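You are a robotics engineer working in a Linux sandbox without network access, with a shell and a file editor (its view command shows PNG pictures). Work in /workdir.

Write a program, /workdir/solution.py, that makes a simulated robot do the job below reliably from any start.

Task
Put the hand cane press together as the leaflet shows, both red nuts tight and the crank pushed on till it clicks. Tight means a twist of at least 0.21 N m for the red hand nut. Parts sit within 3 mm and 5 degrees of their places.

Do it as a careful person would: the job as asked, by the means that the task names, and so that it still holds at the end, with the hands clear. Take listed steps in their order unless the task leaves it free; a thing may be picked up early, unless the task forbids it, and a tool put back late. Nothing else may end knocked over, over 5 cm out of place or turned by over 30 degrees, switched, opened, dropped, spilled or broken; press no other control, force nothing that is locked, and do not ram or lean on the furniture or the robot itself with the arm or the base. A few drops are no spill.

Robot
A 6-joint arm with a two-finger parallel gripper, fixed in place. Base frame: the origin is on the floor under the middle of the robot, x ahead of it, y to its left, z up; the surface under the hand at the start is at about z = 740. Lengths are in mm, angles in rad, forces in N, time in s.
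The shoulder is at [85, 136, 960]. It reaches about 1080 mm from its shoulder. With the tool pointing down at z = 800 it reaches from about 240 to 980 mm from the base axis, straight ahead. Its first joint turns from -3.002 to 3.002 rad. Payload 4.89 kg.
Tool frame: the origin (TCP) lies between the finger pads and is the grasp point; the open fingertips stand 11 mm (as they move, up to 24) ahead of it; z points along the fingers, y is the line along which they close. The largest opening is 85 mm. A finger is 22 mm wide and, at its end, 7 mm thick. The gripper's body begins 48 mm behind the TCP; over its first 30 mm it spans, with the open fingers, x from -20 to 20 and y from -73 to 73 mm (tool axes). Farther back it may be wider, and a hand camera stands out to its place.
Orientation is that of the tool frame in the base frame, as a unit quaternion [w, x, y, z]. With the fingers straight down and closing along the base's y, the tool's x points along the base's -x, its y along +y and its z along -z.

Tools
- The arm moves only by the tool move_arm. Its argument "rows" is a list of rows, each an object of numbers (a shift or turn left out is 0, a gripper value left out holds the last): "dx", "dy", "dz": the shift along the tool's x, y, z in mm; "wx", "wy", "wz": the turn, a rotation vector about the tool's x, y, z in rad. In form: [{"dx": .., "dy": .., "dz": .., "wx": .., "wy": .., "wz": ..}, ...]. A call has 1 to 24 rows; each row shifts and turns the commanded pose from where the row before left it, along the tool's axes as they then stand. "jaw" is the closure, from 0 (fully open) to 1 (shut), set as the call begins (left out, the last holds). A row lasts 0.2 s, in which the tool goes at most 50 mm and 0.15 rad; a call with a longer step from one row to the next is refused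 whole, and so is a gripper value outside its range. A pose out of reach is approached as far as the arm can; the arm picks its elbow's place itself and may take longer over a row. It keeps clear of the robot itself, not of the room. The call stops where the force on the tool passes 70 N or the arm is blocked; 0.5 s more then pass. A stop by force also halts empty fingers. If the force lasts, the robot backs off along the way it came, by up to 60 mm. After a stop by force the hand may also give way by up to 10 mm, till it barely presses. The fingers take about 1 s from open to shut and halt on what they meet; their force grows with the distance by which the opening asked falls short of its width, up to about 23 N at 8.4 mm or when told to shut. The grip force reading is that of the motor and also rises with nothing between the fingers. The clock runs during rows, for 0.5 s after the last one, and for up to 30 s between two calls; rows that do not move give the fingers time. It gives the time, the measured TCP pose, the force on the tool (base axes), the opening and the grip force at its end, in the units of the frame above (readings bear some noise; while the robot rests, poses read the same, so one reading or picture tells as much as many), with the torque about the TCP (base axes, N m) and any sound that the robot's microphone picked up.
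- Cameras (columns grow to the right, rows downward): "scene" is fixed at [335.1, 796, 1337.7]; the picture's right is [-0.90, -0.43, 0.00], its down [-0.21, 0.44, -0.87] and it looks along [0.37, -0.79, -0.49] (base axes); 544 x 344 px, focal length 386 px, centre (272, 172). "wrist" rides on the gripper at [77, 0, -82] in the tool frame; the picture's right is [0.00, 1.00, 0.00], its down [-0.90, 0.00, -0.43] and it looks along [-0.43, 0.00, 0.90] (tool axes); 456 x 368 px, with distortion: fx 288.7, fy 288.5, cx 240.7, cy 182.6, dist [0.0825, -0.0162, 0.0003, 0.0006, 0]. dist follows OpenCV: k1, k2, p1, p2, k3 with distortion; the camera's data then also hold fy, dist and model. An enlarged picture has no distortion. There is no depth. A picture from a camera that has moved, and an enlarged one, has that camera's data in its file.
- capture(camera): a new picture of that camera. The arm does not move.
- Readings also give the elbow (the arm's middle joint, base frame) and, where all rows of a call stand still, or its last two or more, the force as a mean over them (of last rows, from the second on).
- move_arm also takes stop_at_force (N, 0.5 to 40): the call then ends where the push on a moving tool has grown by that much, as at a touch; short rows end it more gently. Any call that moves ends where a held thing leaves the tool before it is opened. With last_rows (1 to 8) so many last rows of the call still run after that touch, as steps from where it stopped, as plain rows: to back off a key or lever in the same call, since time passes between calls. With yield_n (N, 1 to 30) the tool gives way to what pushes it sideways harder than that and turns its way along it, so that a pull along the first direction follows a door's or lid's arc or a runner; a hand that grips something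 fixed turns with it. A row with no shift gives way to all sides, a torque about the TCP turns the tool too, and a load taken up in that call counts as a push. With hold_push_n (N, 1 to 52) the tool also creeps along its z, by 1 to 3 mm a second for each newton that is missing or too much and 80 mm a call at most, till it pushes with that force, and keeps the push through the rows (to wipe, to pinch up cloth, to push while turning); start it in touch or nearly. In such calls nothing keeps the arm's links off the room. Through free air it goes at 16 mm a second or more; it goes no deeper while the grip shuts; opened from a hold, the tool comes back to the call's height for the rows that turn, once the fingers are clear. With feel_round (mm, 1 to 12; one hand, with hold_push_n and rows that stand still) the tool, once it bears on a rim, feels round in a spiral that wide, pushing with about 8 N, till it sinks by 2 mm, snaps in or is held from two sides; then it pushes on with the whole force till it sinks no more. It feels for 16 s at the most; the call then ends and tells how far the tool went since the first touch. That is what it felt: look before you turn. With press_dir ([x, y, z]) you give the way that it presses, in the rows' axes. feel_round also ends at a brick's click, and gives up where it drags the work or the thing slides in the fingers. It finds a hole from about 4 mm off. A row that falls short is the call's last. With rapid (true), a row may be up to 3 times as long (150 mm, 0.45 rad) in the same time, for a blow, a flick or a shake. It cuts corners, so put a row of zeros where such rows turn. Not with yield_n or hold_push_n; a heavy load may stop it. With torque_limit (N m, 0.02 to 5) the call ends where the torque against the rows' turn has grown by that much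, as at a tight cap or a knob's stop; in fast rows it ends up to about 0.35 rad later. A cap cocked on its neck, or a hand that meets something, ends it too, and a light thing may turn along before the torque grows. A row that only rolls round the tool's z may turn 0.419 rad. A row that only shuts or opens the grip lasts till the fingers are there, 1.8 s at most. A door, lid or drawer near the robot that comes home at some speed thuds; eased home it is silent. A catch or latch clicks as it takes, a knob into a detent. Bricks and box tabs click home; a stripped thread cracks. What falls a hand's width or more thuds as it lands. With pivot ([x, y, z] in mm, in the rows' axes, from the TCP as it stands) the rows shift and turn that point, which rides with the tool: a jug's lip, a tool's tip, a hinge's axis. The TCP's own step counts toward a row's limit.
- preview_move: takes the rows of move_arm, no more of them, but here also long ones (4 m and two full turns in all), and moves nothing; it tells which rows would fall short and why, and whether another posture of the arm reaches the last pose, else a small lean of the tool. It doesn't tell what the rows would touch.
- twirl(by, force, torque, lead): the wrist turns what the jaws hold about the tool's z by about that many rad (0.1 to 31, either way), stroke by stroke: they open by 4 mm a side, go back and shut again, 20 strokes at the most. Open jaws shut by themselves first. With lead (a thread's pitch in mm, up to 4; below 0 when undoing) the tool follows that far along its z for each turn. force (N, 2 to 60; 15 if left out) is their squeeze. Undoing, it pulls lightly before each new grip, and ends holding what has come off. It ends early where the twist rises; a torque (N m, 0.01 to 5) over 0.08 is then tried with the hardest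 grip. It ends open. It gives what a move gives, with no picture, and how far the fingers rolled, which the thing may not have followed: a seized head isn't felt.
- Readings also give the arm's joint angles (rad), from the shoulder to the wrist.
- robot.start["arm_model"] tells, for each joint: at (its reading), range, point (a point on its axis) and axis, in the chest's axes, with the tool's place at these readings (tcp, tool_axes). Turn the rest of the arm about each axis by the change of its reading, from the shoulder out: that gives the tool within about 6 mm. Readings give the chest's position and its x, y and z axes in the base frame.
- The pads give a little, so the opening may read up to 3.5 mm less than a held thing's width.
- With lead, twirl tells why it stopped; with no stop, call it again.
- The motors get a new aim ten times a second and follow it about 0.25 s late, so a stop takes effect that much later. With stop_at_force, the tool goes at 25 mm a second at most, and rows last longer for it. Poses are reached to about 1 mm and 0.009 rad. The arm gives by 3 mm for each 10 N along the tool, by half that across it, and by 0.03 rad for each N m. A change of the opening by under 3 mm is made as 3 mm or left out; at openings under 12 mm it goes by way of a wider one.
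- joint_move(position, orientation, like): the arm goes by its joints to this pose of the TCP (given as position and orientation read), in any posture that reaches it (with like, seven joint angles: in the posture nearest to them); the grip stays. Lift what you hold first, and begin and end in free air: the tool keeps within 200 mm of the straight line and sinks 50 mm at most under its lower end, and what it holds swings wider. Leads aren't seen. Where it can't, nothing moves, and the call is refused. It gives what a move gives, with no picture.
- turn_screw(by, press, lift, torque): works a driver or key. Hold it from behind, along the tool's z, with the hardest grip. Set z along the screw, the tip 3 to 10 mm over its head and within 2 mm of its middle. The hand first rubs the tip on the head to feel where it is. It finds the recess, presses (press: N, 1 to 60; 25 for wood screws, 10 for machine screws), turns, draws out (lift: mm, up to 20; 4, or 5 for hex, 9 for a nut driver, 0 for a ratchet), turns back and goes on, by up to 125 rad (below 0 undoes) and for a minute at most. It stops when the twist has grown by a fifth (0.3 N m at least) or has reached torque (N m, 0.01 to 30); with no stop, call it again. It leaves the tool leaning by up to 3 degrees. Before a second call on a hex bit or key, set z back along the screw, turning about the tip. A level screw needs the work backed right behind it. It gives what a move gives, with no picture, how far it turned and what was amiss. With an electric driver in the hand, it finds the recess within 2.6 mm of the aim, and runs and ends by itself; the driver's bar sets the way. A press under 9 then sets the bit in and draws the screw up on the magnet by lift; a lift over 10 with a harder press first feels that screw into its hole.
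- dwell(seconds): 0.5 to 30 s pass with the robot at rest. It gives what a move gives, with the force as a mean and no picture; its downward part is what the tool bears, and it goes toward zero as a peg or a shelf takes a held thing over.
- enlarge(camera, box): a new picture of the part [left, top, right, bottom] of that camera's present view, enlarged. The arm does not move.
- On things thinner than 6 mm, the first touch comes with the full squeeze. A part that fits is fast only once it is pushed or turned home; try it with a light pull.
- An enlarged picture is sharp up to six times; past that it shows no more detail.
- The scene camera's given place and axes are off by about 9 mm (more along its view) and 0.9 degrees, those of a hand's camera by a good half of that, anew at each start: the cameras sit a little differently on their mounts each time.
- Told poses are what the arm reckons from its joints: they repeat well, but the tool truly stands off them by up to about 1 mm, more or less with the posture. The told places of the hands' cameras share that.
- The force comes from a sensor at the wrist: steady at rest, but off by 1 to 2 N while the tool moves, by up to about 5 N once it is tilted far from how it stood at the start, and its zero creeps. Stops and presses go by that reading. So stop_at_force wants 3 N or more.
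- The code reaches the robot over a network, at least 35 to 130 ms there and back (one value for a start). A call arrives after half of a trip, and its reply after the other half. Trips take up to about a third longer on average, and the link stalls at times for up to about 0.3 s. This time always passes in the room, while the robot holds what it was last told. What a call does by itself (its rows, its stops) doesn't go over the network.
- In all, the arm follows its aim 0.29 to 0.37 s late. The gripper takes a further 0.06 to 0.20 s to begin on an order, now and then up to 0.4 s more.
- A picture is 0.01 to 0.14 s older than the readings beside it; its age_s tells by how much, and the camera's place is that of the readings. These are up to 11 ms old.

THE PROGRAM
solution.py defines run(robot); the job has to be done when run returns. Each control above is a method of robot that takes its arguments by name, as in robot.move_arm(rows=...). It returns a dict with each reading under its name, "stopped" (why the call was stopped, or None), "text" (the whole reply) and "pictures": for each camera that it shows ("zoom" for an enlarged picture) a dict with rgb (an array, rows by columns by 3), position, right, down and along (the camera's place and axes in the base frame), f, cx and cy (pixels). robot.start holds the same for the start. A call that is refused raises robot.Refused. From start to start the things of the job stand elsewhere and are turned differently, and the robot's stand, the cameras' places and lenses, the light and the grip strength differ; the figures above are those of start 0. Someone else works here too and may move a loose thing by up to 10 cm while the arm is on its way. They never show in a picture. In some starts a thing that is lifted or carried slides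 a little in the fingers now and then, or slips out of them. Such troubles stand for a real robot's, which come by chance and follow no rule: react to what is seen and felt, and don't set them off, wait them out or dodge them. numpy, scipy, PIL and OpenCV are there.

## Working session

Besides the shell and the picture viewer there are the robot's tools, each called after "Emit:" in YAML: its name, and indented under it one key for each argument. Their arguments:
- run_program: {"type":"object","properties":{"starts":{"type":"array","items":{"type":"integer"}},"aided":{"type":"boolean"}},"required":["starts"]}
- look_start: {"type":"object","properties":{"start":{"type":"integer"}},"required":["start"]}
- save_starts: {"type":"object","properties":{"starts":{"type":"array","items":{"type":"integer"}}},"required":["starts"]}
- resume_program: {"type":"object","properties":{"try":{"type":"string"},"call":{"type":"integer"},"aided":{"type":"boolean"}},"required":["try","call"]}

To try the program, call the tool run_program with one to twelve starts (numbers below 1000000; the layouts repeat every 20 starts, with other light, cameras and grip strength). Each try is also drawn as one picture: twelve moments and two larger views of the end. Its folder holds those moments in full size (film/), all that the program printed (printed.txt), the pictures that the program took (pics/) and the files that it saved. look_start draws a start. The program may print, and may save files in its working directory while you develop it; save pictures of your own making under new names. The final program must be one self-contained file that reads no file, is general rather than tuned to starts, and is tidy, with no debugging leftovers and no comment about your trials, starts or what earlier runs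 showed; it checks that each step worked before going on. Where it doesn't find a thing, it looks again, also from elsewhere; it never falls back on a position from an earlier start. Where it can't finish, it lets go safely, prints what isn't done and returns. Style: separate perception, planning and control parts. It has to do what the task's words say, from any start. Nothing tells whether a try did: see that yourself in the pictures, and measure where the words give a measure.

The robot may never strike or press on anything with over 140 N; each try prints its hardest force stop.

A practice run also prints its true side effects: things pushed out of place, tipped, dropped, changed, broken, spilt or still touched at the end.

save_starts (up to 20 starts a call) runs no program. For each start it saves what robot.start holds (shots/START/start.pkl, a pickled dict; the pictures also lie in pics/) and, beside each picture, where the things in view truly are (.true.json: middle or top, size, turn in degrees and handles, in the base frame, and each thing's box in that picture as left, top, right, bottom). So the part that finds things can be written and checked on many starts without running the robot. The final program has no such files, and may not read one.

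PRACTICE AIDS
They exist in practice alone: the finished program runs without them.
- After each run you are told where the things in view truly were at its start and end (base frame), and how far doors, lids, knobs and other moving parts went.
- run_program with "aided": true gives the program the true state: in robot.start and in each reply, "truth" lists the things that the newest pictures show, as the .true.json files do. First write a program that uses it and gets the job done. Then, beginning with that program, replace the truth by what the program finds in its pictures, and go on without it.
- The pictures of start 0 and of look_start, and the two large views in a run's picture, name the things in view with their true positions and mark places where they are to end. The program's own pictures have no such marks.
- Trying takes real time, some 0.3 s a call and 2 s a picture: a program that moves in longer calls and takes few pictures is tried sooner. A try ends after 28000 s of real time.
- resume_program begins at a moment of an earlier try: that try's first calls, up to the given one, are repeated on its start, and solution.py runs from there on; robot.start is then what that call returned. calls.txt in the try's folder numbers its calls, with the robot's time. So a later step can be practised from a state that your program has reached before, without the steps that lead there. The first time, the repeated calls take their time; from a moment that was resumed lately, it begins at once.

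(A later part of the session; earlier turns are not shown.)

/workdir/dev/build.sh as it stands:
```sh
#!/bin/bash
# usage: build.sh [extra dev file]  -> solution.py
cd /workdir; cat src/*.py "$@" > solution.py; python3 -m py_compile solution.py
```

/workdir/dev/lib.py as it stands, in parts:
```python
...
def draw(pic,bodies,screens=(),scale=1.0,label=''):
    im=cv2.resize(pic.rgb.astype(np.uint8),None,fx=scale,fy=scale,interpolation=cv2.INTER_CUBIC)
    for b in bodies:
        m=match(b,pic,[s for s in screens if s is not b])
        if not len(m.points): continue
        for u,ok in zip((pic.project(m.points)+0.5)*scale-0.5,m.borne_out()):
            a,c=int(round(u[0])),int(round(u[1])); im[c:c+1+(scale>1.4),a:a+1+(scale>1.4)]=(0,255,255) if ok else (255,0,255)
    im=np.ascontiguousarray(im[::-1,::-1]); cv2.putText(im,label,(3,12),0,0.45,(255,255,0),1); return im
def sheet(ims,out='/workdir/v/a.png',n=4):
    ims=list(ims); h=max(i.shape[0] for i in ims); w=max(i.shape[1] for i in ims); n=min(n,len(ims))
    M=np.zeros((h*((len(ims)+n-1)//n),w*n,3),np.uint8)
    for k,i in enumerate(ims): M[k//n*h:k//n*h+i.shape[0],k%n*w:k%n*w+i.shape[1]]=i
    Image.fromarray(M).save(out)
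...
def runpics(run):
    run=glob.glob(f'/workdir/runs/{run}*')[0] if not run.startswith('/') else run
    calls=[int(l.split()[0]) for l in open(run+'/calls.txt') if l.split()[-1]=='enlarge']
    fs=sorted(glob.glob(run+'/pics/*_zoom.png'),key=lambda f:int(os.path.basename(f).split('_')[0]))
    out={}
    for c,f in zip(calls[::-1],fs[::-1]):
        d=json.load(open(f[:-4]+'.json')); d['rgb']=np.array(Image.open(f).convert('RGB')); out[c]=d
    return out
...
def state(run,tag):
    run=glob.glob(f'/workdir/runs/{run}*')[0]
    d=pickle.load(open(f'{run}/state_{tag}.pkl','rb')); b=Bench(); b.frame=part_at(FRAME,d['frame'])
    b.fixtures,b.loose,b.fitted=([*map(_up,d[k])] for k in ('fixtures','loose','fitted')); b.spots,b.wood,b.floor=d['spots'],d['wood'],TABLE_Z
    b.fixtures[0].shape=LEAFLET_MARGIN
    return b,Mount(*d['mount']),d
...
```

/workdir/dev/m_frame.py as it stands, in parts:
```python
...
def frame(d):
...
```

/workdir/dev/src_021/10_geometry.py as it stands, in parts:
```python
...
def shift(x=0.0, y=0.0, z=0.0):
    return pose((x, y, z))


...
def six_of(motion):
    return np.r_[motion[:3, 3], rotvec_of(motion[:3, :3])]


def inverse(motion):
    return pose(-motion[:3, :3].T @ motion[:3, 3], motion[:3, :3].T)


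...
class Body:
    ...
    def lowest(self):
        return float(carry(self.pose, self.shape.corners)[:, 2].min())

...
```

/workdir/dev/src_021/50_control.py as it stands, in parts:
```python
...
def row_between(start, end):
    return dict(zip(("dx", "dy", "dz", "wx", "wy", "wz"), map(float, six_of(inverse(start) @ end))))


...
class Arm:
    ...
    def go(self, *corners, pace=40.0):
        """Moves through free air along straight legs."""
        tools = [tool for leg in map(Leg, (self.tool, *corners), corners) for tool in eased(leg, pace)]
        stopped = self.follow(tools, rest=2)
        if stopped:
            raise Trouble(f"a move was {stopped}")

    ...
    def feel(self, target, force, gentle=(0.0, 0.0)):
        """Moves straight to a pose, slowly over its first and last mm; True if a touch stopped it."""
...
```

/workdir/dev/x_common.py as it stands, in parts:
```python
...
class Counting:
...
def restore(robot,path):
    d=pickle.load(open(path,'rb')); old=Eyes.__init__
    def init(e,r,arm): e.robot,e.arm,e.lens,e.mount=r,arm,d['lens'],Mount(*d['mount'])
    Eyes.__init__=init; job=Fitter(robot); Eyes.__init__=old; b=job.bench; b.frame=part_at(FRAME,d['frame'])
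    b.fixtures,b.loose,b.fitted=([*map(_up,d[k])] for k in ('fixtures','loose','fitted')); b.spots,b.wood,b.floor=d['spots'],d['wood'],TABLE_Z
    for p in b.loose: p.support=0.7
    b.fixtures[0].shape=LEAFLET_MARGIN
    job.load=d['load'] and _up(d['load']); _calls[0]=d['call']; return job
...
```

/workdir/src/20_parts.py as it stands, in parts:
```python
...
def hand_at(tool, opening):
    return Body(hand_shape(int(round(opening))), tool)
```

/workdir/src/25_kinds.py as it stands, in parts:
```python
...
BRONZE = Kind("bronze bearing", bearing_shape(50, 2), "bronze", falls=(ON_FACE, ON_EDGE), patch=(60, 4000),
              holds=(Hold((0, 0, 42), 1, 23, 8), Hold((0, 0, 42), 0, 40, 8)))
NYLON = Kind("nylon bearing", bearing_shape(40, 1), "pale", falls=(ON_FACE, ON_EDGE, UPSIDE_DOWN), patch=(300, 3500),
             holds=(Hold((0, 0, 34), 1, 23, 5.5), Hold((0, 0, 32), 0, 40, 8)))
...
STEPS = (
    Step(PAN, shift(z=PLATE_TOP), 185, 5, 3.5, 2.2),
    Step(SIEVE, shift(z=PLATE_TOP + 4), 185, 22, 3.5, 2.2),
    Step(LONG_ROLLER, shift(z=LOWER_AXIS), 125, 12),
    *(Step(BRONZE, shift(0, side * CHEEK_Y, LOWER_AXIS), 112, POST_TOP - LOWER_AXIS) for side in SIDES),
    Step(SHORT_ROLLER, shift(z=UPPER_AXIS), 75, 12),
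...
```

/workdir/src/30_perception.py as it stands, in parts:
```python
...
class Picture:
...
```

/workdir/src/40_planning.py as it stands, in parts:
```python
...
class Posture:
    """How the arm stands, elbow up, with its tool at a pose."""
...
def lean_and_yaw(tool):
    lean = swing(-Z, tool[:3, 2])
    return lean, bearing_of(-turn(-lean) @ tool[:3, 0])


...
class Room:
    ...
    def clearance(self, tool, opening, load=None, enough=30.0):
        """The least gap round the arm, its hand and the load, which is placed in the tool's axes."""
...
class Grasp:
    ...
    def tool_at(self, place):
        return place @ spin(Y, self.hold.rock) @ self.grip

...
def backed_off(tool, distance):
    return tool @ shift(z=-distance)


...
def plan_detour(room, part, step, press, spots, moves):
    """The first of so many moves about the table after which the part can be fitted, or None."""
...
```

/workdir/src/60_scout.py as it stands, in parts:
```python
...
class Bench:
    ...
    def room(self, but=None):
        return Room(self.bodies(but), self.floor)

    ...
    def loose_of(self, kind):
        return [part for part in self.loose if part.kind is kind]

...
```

```bash
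cd /workdir; cat runs/022*/log.txt | grep -v "gripped\|lifted\|SAVED\|load 0\|seen 0.[5-9]" | sed 's/Hold(centre=//; s/, rock.*)//' | cut -c1-150
```

```text
132 == drop bronze bearing
134 grasp (0, 0, 42), closing=1, width=23, depth=8 0.28 45.00
144 SOUND heard: thud
144 dropped from [610.7 99.9 999.1]
146 LOST bronze bearing [607.2 102.4 1033.3]
149 hunt (bronze bearing)
152 hunt (bronze bearing)
159 fits ((bear 0.13) (bear 0.61) (bear 0.18))
159 lead bronze 2109 [556.3 97.1 770.0] bronze bearing [-0.0 1.0 -0.0 752.3]
159 lies [553.3 99.7 752.3] [-0.0 1.0 -0.0 752.3] 0.61
159 detour to [534.6 77.2 740.4]
161 grasp (0, 0, 42), closing=0, width=40, depth=8 1.10 48.00
167 touch on the way down [11.5 -0.3 -22.4 | 0.1 -0.0 0.2]
168 TROUBLE the fingers met something at the bronze bearing
168 == drop nylon bearing
172 grasp (0, 0, 34), closing=1, width=23, depth=5.5 0.00 45.00
175 seen 0.00 [0.0 0.0 0.0 | 0.0 0.0 0.0]
175 TROUBLE the nylon bearing isn't where it was
175 == drop red hand nut
177 grasp (0, 0, 15), closing=0, width=31.7, depth=5 0.00 53.70
188 SOUND heard: thud, thud
188 dropped from [509.7 -61.8 901.4]
190 LOST red hand nut [509.7 -61.7 924.3]
193 hunt (nylon bearing red hand nut)
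201 fits ((bear 0.74) (bear 0.20) (bear 0.44) (bear 0.52))
201 lead pale 1005 [462.1 -144.6 770.0] nylon bearing [0.0 0.0 1.0 740.7]
204 hunt (red hand nut)
207 hunt (red hand nut)
209 hunt (red hand nut)
211 hunt (red hand nut)
213 hunt (red hand nut)
215 hunt (red hand nut)
217 hunt (red hand nut)
219 hunt (red hand nut)
221 hunt (red hand nut)
223 hunt (red hand nut)
225 hunt (red hand nut)
227 hunt (red hand nut)
229 hunt (red hand nut)
231 hunt (red hand nut)
233 hunt (red hand nut)
235 hunt (red hand nut)
238 hunt (red hand nut)
240 hunt (red hand nut)
242 hunt (red hand nut)
244 hunt (red hand nut)
246 hunt (red hand nut)
248 hunt (red hand nut)
250 hunt (red hand nut)
252 hunt (red hand nut)
252 NOT FOUND
252 == drop bronze bearing
254 == drop nylon bearing
256 grasp (0, 0, 34), closing=1, width=23, depth=5.5 0.00 45.00
266 SOUND heard: thud, thud
266 dropped from [616.0 -124.7 924.3]
268 LOST nylon bearing [615.6 -125.1 957.5]
271 hunt (nylon bearing red hand nut)
278 fits ((bear 0.44) (bear 0.18) (bear 0.77) (bear 0.34))
278 lead pale 1268 [658.7 -208.2 770.0] nylon bearing [-1.0 -0.0 0.0 760.8]
281 hunt (red hand nut)
284 hunt (red hand nut)
286 hunt (red hand nut)
288 hunt (red hand nut)
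290 hunt (red hand nut)
292 hunt (red hand nut)
294 hunt (red hand nut)
296 hunt (red hand nut)
298 hunt (red hand nut)
300 hunt (red hand nut)
302 hunt (red hand nut)
304 hunt (red hand nut)
306 hunt (red hand nut)
308 hunt (red hand nut)
310 hunt (red hand nut)
312 hunt (red hand nut)
315 hunt (red hand nut)
317 hunt (red hand nut)
319 hunt (red hand nut)
321 hunt (red hand nut)
323 hunt (red hand nut)
325 hunt (red hand nut)
327 hunt (red hand nut)
329 hunt (red hand nut)
329 lies [656.7 -207.4 760.8] [-1.0 -0.0 0.0 760.8] 0.77
329 detour to [692.4 242.1 760.7]
331 grasp (0, 0, 34), closing=1, width=23, depth=5.5 0.00 45.00
344 down [0.1 0.0 0.7 | -0.2 -0.0 0.4]
349 lies [710.7 252.5 760.8] [-1.0 0.0 0.0 760.8] 0.68
349 detour to [709.7 252.0 740.8]
349 TROUBLE the camera can't be brought to look there
349 == drop red hand nut
351 grasp (0, 0, 15), closing=0, width=31.7, depth=5 0.00 53.70
362 dropped from [514.1 20.3 863.7]
364 LOST red hand nut [514.2 20.5 887.8]
367 hunt (red hand nut)
375 fits ((nut 0.49) (nut 0.17) (nut 0.70))
375 lead red 832 [430.0 31.5 770.0] red hand nut [-0.0 -0.0 -1.0 760.1]
378 hunt (red hand nut)
381 hunt (red hand nut)
383 hunt (red hand nut)
385 hunt (red hand nut)
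387 hunt (red hand nut)
389 hunt (red hand nut)
391 hunt (red hand nut)
393 hunt (red hand nut)
395 hunt (red hand nut)
397 hunt (red hand nut)
399 hunt (red hand nut)
401 hunt (red hand nut)
403 hunt (red hand nut)
405 hunt (red hand nut)
407 hunt (red hand nut)
409 hunt (red hand nut)
412 hunt (red hand nut)
414 hunt (red hand nut)
416 hunt (red hand nut)
418 hunt (red hand nut)
420 hunt (red hand nut)
422 hunt (red hand nut)
424 hunt (red hand nut)
426 hunt (red hand nut)
426 NOT FOUND
426 == drop bronze bearing
428 == drop nylon bearing
430 == drop red hand nut
432 == drop top bridge
434 grasp (0, 0, 18), closing=0, width=14, depth=6 0.00 36.00
445 SOUND heard: thud
445 dropped from [590.5 -263.4 905.6]
447 LOST top bridge [591.2 -263.8 929.7]
450 hunt (top bridge red hand nut)
452 fits ((brid 0.80))
452 lead green 6730 [576.5 -286.9 770.0] top bridge [0.0 -0.0 1.0 739.6]
455 hunt (red hand nut)
458 hunt (red hand nut)
460 hunt (red hand nut)
462 hunt (red hand nut)
464 hunt (red hand nut)
466 hunt (red hand nut)
468 hunt (red hand nut)
470 hunt (red hand nut)
472 hunt (red hand nut)
474 hunt (red hand nut)
476 hunt (red hand nut)
478 hunt (red hand nut)
480 hunt (red hand nut)
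482 hunt (red hand nut)
484 hunt (red hand nut)
486 hunt (red hand nut)
489 hunt (red hand nut)
491 hunt (red hand nut)
493 hunt (red hand nut)
495 hunt (red hand nut)
497 hunt (red hand nut)
499 hunt (red hand nut)
501 hunt (red hand nut)
503 hunt (red hand nut)
503 lies [584.0 -299.6 751.6] [0.0 -0.0 1.0 739.6] 0.80
503 == drop short-shaft roller
505 grasp (0, 6, 0), closing=0, width=47.8, depth=11 0.01 69.80
515 SOUND heard: thud
515 dropped from [567.8 242.1 930.5]
517 LOST short-shaft roller [568.9 240.3 941.2]
520 hunt (short-shaft roller red hand nut)
528 fits ((roll 0.12) (roll 0.07))
528 lead pale 6742 [382.4 206.3 770.0] None None
536 fits ((roll 0.67) (roll 0.37))
536 lead pale 5773 [556.2 266.2 770.0] short-shaft roller [-0.0 0.0 1.0 779.6]
539 hunt (red hand nut)
541 hunt (red hand nut)
544 hunt (red hand nut)
546 hunt (red hand nut)
548 hunt (red hand nut)
550 hunt (red hand nut)
552 hunt (red hand nut)
554 hunt (red hand nut)
556 hunt (red hand nut)
558 hunt (red hand nut)
560 hunt (red hand nut)
562 hunt (red hand nut)
564 hunt (red hand nut)
566 hunt (red hand nut)
568 hunt (red hand nut)
570 hunt (red hand nut)
573 hunt (red hand nut)
575 hunt (red hand nut)
577 hunt (red hand nut)
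579 hunt (red hand nut)
581 hunt (red hand nut)
583 hunt (red hand nut)
585 hunt (red hand nut)
587 hunt (red hand nut)
587 lies [561.2 262.5 779.6] [-0.0 0.0 1.0 779.6] 0.67
587 == drop feed guard
589 grasp (0, 0, 81), closing=0, width=4, depth=5 0.00 26
599 SOUND heard: thud
599 dropped from [736.8 -325.2 918.2]
601 LOST feed guard [736.8 -324.9 975.0]
604 hunt (feed guard red hand nut)
612 fits ((guar 0.95) (guar 0.17))
612 lead pale 990 [740.5 -353.9 770.0] feed guard [0.0 0.0 1.0 746.5]
615 hunt (red hand nut)
618 hunt (red hand nut)
620 hunt (red hand nut)
622 hunt (red hand nut)
624 hunt (red hand nut)
626 hunt (red hand nut)
628 hunt (red hand nut)
630 hunt (red hand nut)
632 hunt (red hand nut)
634 hunt (red hand nut)
636 hunt (red hand nut)
638 hunt (red hand nut)
640 hunt (red hand nut)
642 hunt (red hand nut)
644 hunt (red hand nut)
646 hunt (red hand nut)
649 hunt (red hand nut)
651 hunt (red hand nut)
653 hunt (red hand nut)
655 hunt (red hand nut)
657 hunt (red hand nut)
659 hunt (red hand nut)
661 hunt (red hand nut)
663 hunt (red hand nut)
663 lies [742.0 -343.5 789.4] [0.0 0.0 1.0 746.5] 0.95
663 end long-shaft roller [491.2 215.7 779.6] [-0.0 -0.0 1.0 779.6]
663 end hand crank [732.8 -210.7 752.4] [-0.0 0.0 1.0 752.4]
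663 end bronze bearing [533.3 -149.9 764.4] [0.0 -0.0 1.0 739.4]
663 end bronze bearing [553.2 99.0 751.1] [-0.0 1.0 -0.0 751.1]
663 end nylon bearing [464.2 -141.5 760.7] [0.0 0.0 1.0 740.7]
663 end nylon bearing [710.3 252.0 760.8] [-1.0 -0.0 0.0 760.8]
663 end red hand nut [424.2 28.5 749.9] [-0.0 -0.0 -1.0 760.0]
663 end top bridge [584.0 -299.6 751.6] [0.0 -0.0 1.0 739.6]
663 end short-shaft roller [561.2 262.5 779.6] [-0.0 0.0 1.0 779.6]
663 end feed guard [742.0 -343.5 789.4] [0.0 0.0 1.0 746.5]
```

```bash
cd /workdir && ls runs/022_start127 | tr '\n' ' '; sed -n '28,46p' runs/022_start127/calls.txt | tr '\n' ';'; cat > /tmp/t.py <<'E'
exec(open('/workdir/dev/lib.py').read())
run='022_start127'
P=runpics(run); b,m,d=state(run,'d159')
print(sorted(P)[:20])
ks=sorted(P)
ims=[]
for c in ks[4:14]:
    pic=Picture(P[c],m,85); ims.append(draw(pic,[p for p in b.loose if p.kind in(BRONZE,NYLON)],[],0.6,str(c))); print(c,pic.tool[:3,3],np.degrees(lean_and_yaw(pic.tool)[0]))
sheet(ims,n=5)
part=b.loose_of(BRONZE)[-1]; room=b.room(but=part)
g,place=plan_detour(room,part,STEPS[3],b.frame.pose,b.spots,1)
t=g.tool_at(part.pose); print(t)
for back in (0,22,40):
    tt=backed_off(t,back); h=hand_at(tt,48); p=Posture(tt)
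    print(back,h.lowest(),[(getattr(o,'kind',None) and o.kind.name,round(h.clearance(o,60))) for o in room.bodies if h.clearance(o,60)<60], round(h.clearance(part)),p.slack,p.roll)
E
python3 /tmp/t.py
```

```text
calls.txt film film.png log.txt pics printed.txt solution.py state_d159.pkl state_d329.pkl state_d349.pkl state_d503.pkl state_d587.pkl state_d663.pkl 28 53.7 s move_arm;29 53.8 s enlarge;30 57.8 s move_arm;31 57.8 s enlarge;32 62.5 s move_arm;33 62.5 s enlarge;34 66.5 s move_arm;35 66.5 s enlarge;36 70.5 s move_arm;37 70.5 s enlarge;38 74.5 s move_arm;39 74.5 s enlarge;40 78.5 s move_arm;41 78.6 s enlarge;42 83.7 s move_arm;43 83.7 s enlarge;44 88.7 s move_arm;45 88.8 s enlarge;46 92.7 s move_arm;[132, 134, 136, 142, 149, 152, 154, 156, 159, 161, 164, 172, 175, 177, 180, 186, 193, 195, 198, 201]
149 [ 606.36  101.94 1100.67] [-0.23 -0.18  0.  ]
152 [ 613.46   96.01 1100.66] [ 0.23 -0.31  0.  ]
154 [ 550.23  108.76 1032.2 ] [-0.24 -0.18  0.  ]
156 [516.05  79.85 931.65] [ 16.83 -14.2    0.  ]
159 [551.84 105.16 937.46] [-11.89  -6.99   0.  ]
161 [ 537.83   70.31 1032.29] [-0.5  -0.43  0.  ]
164 [480.28  88.65 898.27] [  6.93 -45.65   0.  ]
172 [481.19  85.94 869.72] [  6.63 -45.04   0.  ]
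175 [481.18  85.71 876.02] [  6.63 -45.03   0.  ]
177 [ 484.32  -69.95 1041.11] [ 0.11 -0.29  0.  ]
[[  0.69   0.15   0.71 523.08]
 [  0.11  -0.99   0.11  94.96]
 [  0.72  -0.    -0.69 765.45]
 [  0.     0.     0.     1.  ]]
0 742.8402148054677 [('frame', 15), (None, 5), (None, 41), ('juice pan', 26), ('juice sieve', 29), ('long-shaft roller', 3), ('short-shaft roller', 49), ('red hand nut', 13)] 4 8.553045294134476 2.8644695470586554
22 758.1226977867972 [('frame', 31), (None, 18), (None, 48), ('juice pan', 32), ('juice sieve', 35), ('long-shaft roller', 3), ('short-shaft roller', 53), ('red hand nut', 15)] 5 10.357982636878527 2.846420173631215
40 770.6265474987941 [('frame', 44), (None, 20), (None, 56), ('juice pan', 44), ('juice sieve', 51), ('long-shaft roller', 11), ('red hand nut', 22)] 17 12.034760123968002 2.82965239876032
```

View /workdir/v/a.png

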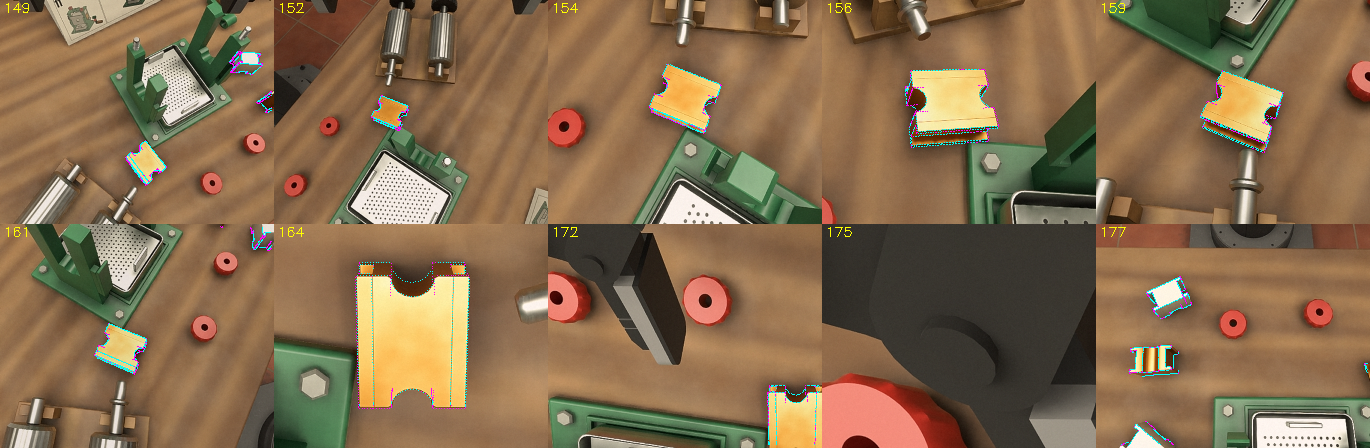

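```bash
cd /workdir && tail -n +130 runs/022_start127/calls.txt | sed -n '28,48p' | tr '\n' ';'; cat > dev/x_c.py <<'E'
def run(robot):
    job = restore(Counting(robot), '/workdir/runs/022_start127/state_d159.pkl'); b = job.bench; arm = job.arm
    part=b.loose_of(BRONZE)[-1]; room=b.room(but=part)
    g,place=plan_detour(room,part,STEPS[3],b.frame.pose,b.spots,1)
    t=g.tool_at(part.pose)
    print(arm.reply['text'][:900])
    print(robot.preview_move(rows=[row_between(arm.tool,t)])['text'][:900])
    arm.go(backed_off(t,48)); print(arm.reply['text'][:700]); print(six_of(inverse(t)@arm.tool), Posture(arm.tool).roll)
    arm.feel(t,8,(0,5)); print(arm.reply['text'][:900]); print(six_of(inverse(t)@arm.tool), Posture(arm.tool).roll)
    arm.go(backed_off(t,60)); print(arm.reply['text'][:900])
    arm.go(shift(z=100)@arm.tool); print(arm.reply['text'][:900])
    print([(j['range']) for j in robot.start['arm_model']['joints']] if 'arm_model' in robot.start else robot.start.keys())
E
dev/build.sh dev/x_common.py dev/x_c.py
```

```text
157 343.1 s move_arm;158 345.2 s move_arm;159 345.2 s enlarge;160 354.8 s move_arm;161 354.9 s enlarge;162 360.6 s move_arm;163 363.1 s move_arm;164 363.2 s enlarge;165 365.1 s move_arm;166 366.0 s move_arm;167 371.7 s move_arm;168 373.9 s move_arm;169 375.7 s move_arm;170 377.0 s move_arm;171 378.5 s move_arm;172 378.5 s enlarge;173 379.8 s move_arm;174 380.7 s move_arm;175 380.8 s enlarge;176 384.8 s move_arm;177 384.9 s enlarge;
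```

Emit:
resume_program:
  try: "022_start127"
  call: 164
  aided: true

```text
start 127: the program crashed; ended at 374 s after 5 calls; force stops 0; side effects: none; picture: runs/023_start127/film.png
truly, at the start (base frame, mm): juice pan middle [721.0, 181.0, 753.0], turned -92.0 degrees; juice sieve middle [869.0, 277.0, 758.0], turned -174.0 degrees; long-shaft roller middle [491.0, 216.0, 780.0], turned -155.0 degrees; short-shaft roller middle [562.0, 263.0, 780.0], turned -155.0 degrees; bronze bearing middle [609.0, 105.0, 765.0], turned -126.0 degrees; nylon bearing middle [610.0, -150.0, 760.0], turned 146.0 degrees; bronze bearing middle [532.0, -151.0, 765.0], turned 5.0 degrees; nylon bearing middle [464.0, -142.0, 760.0], turned 27.0 degrees; top bridge middle [583.0, -301.0, 752.0], turned 135.0 degrees; feed guard middle [742.0, -344.0, 789.0], turned -69.0 degrees; red hand nut middle [478.0, 27.0, 750.0], turned -94.0 degrees; red hand nut middle [491.0, -70.0, 750.0], turned 174.0 degrees; hand crank middle [732.0, -212.0, 752.0], turned -136.0 degrees; guard stand middle [742.0, -344.0, 753.0], turned -69.0 degrees
truly, at the end (base frame, mm): juice pan middle [640.0, -5.0, 763.0], turned -91.0 degrees; juice sieve middle [640.0, -5.0, 772.0], turned -90.0 degrees; long-shaft roller middle [491.0, 216.0, 780.0], turned -155.0 degrees; short-shaft roller middle [562.0, 263.0, 780.0], turned -155.0 degrees; bronze bearing middle [553.0, 99.0, 752.0], turned 115.0 degrees; nylon bearing middle [610.0, -150.0, 760.0], turned 146.0 degrees; bronze bearing middle [532.0, -151.0, 765.0], turned 5.0 degrees; nylon bearing middle [464.0, -142.0, 760.0], turned 27.0 degrees; top bridge middle [583.0, -301.0, 752.0], turned 135.0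 degrees; feed guard middle [742.0, -344.0, 789.0], turned -69.0 degrees; red hand nut middle [478.0, 27.0, 750.0], turned -94.0 degrees; red hand nut middle [491.0, -70.0, 750.0], turned 174.0 degrees; hand crank middle [732.0, -212.0, 752.0], turned -136.0 degrees; roller cradle middle [527.0, 238.0, 760.0], turned -65.0 degrees
bout the tool's z of: [0.0, -5.76]
chest position: [-0.0, 0.1, 960.2]
chest axes: [[1.0, 0.0, 0.0], [0.0, 1.0, 0.0], [0.0, 0.0, 1.0]]
[ 6.51032737e+01 -3.84283854e-01 -1.23399607e+02 -3.42356336e-03
 -1.00355097e-03  6.87638144e-03] 2.8187476154008486
clock: 370.2
position: [515.7, 94.6, 785.8]
orientation: [-0.032, 0.918, 0.069, 0.389]
contact_force: [-2.7, -4.2, -1.2]
moment: [0.3, -0.29, 0.3]
gripper_width: 85.6
grasp_force: 0.1
joint angles: [-0.243, 0.785, 0.0, 2.651, 4.198, 1.288, 2.864]
elbow: [353.8, -64.9, 1260.2]
joints allow a turn about the tool's z of: [0.175, -5.76]
chest position: [-0.1, 0.1, 960.2]
chest axes: [[1.0, 0.0, 0.0001], [0.0, 1.0, 0.0], [-0.0001, 0.0, 1.0]]
stopped in row 7: the force on the tool changed by as much as was asked; the commanded pose now lies on the row's line, as far along as the tool got
[ 9.53843751e+00 -7.85889715e-01 -1.94201966e+01  1.80689943e-03
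 -8.41134038e-04  4.76194982e-03] 2.861853763077316
clock: 372.2
position: [481.2, 88.0, 807.9]
orientation: [-0.031, 0.918, 0.068, 0.389]
contact_force: [-1.7, -1.5, -2.1]
mean force: [-1.67, -1.57, -1.94]
moment: [0.2, -0.37, 0.1]
gripper_width: 85.1
grasp_force: 0.1
joint angles: [-0.309, 0.738, 0.0, 2.77, 4.253, 1.244, 2.813]
elbow: [334.8, -79.9, 1274.1]
joints allow a turn about the tool's z of: [0.175, -5.76]
chest position: [-0.0, 0.1, 960.2]
chest axes: [[1.0, 0.0, 0.0], [0.0, 1.0, 0.0], [0.0, 0.0, 1.0]]
clock: 373.8
position: [481.2, 87.9, 867.1]
orientation: [-0.032, 0.918, 0.069, 0.389]
contact_force: [-1.2, -2.1, -1.7]
moment: [0.25, -0.31, 0.17]
gripper_width: 85.1
grasp_force: 0.1
joint angles: [-0.309, 0.347, 0.0, 2.793, 3.885, 1.244, 2.813]
elbow: [200.1, -37.2, 1360.0]
out of reach, approached as far as the arm can: row 4 (row 4: the arm would meet the robot's body; short by 5.0 mm and 0.0 rad)
joints allow a turn about the tool's z of: [0.175, -5.76]
chest position: [-0.0, 0.1, 960.2]
chest axes: [[1.0, 0.0, -0.0001], [0.0, 1.0, 0.0], [0.0001, 0.0, 1.0]]
Traceback (most recent call last):
  File "solution.py", line 2038, in run
    print([(j['range']) for j in robot.start['arm_model']['joints']] if 'arm_model' in robot.start else robot.start.keys())
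                                 ~~~~~~~~~~~~~~~~~~~~~~~~^^^^^^^^^^
KeyError: 'joints'
```

```bash
cd /workdir && ls && wc -l src/* && cat dev/build.sh && ls runs | tail -30
```

```text
__pycache__
dev
pics
runs
shots
solution.py
src
start0
v
  260 src/10_geometry.py
  200 src/20_parts.py
  114 src/25_kinds.py
  348 src/30_perception.py
  350 src/40_planning.py
  124 src/50_control.py
  239 src/60_scout.py
  341 src/70_fitter.py
 1976 total
#!/bin/bash
# usage: build.sh [extra dev file]  -> solution.py
cd /workdir; cat src/*.py "$@" > solution.py; python3 -m py_compile solution.py
018_start102
018_start103
018_start114
018_start115
019_start104
019_start105
019_start106
019_start109
019_start110
019_start111
020_start112
020_start113
020_start116
020_start117
020_start126
020_start131
021_start118
021_start119
021_start121
021_start122
021_start123
021_start127
021_start128
021_start134
021_start135
021_start140
021_start146
021_start151
022_start127
023_start127
```

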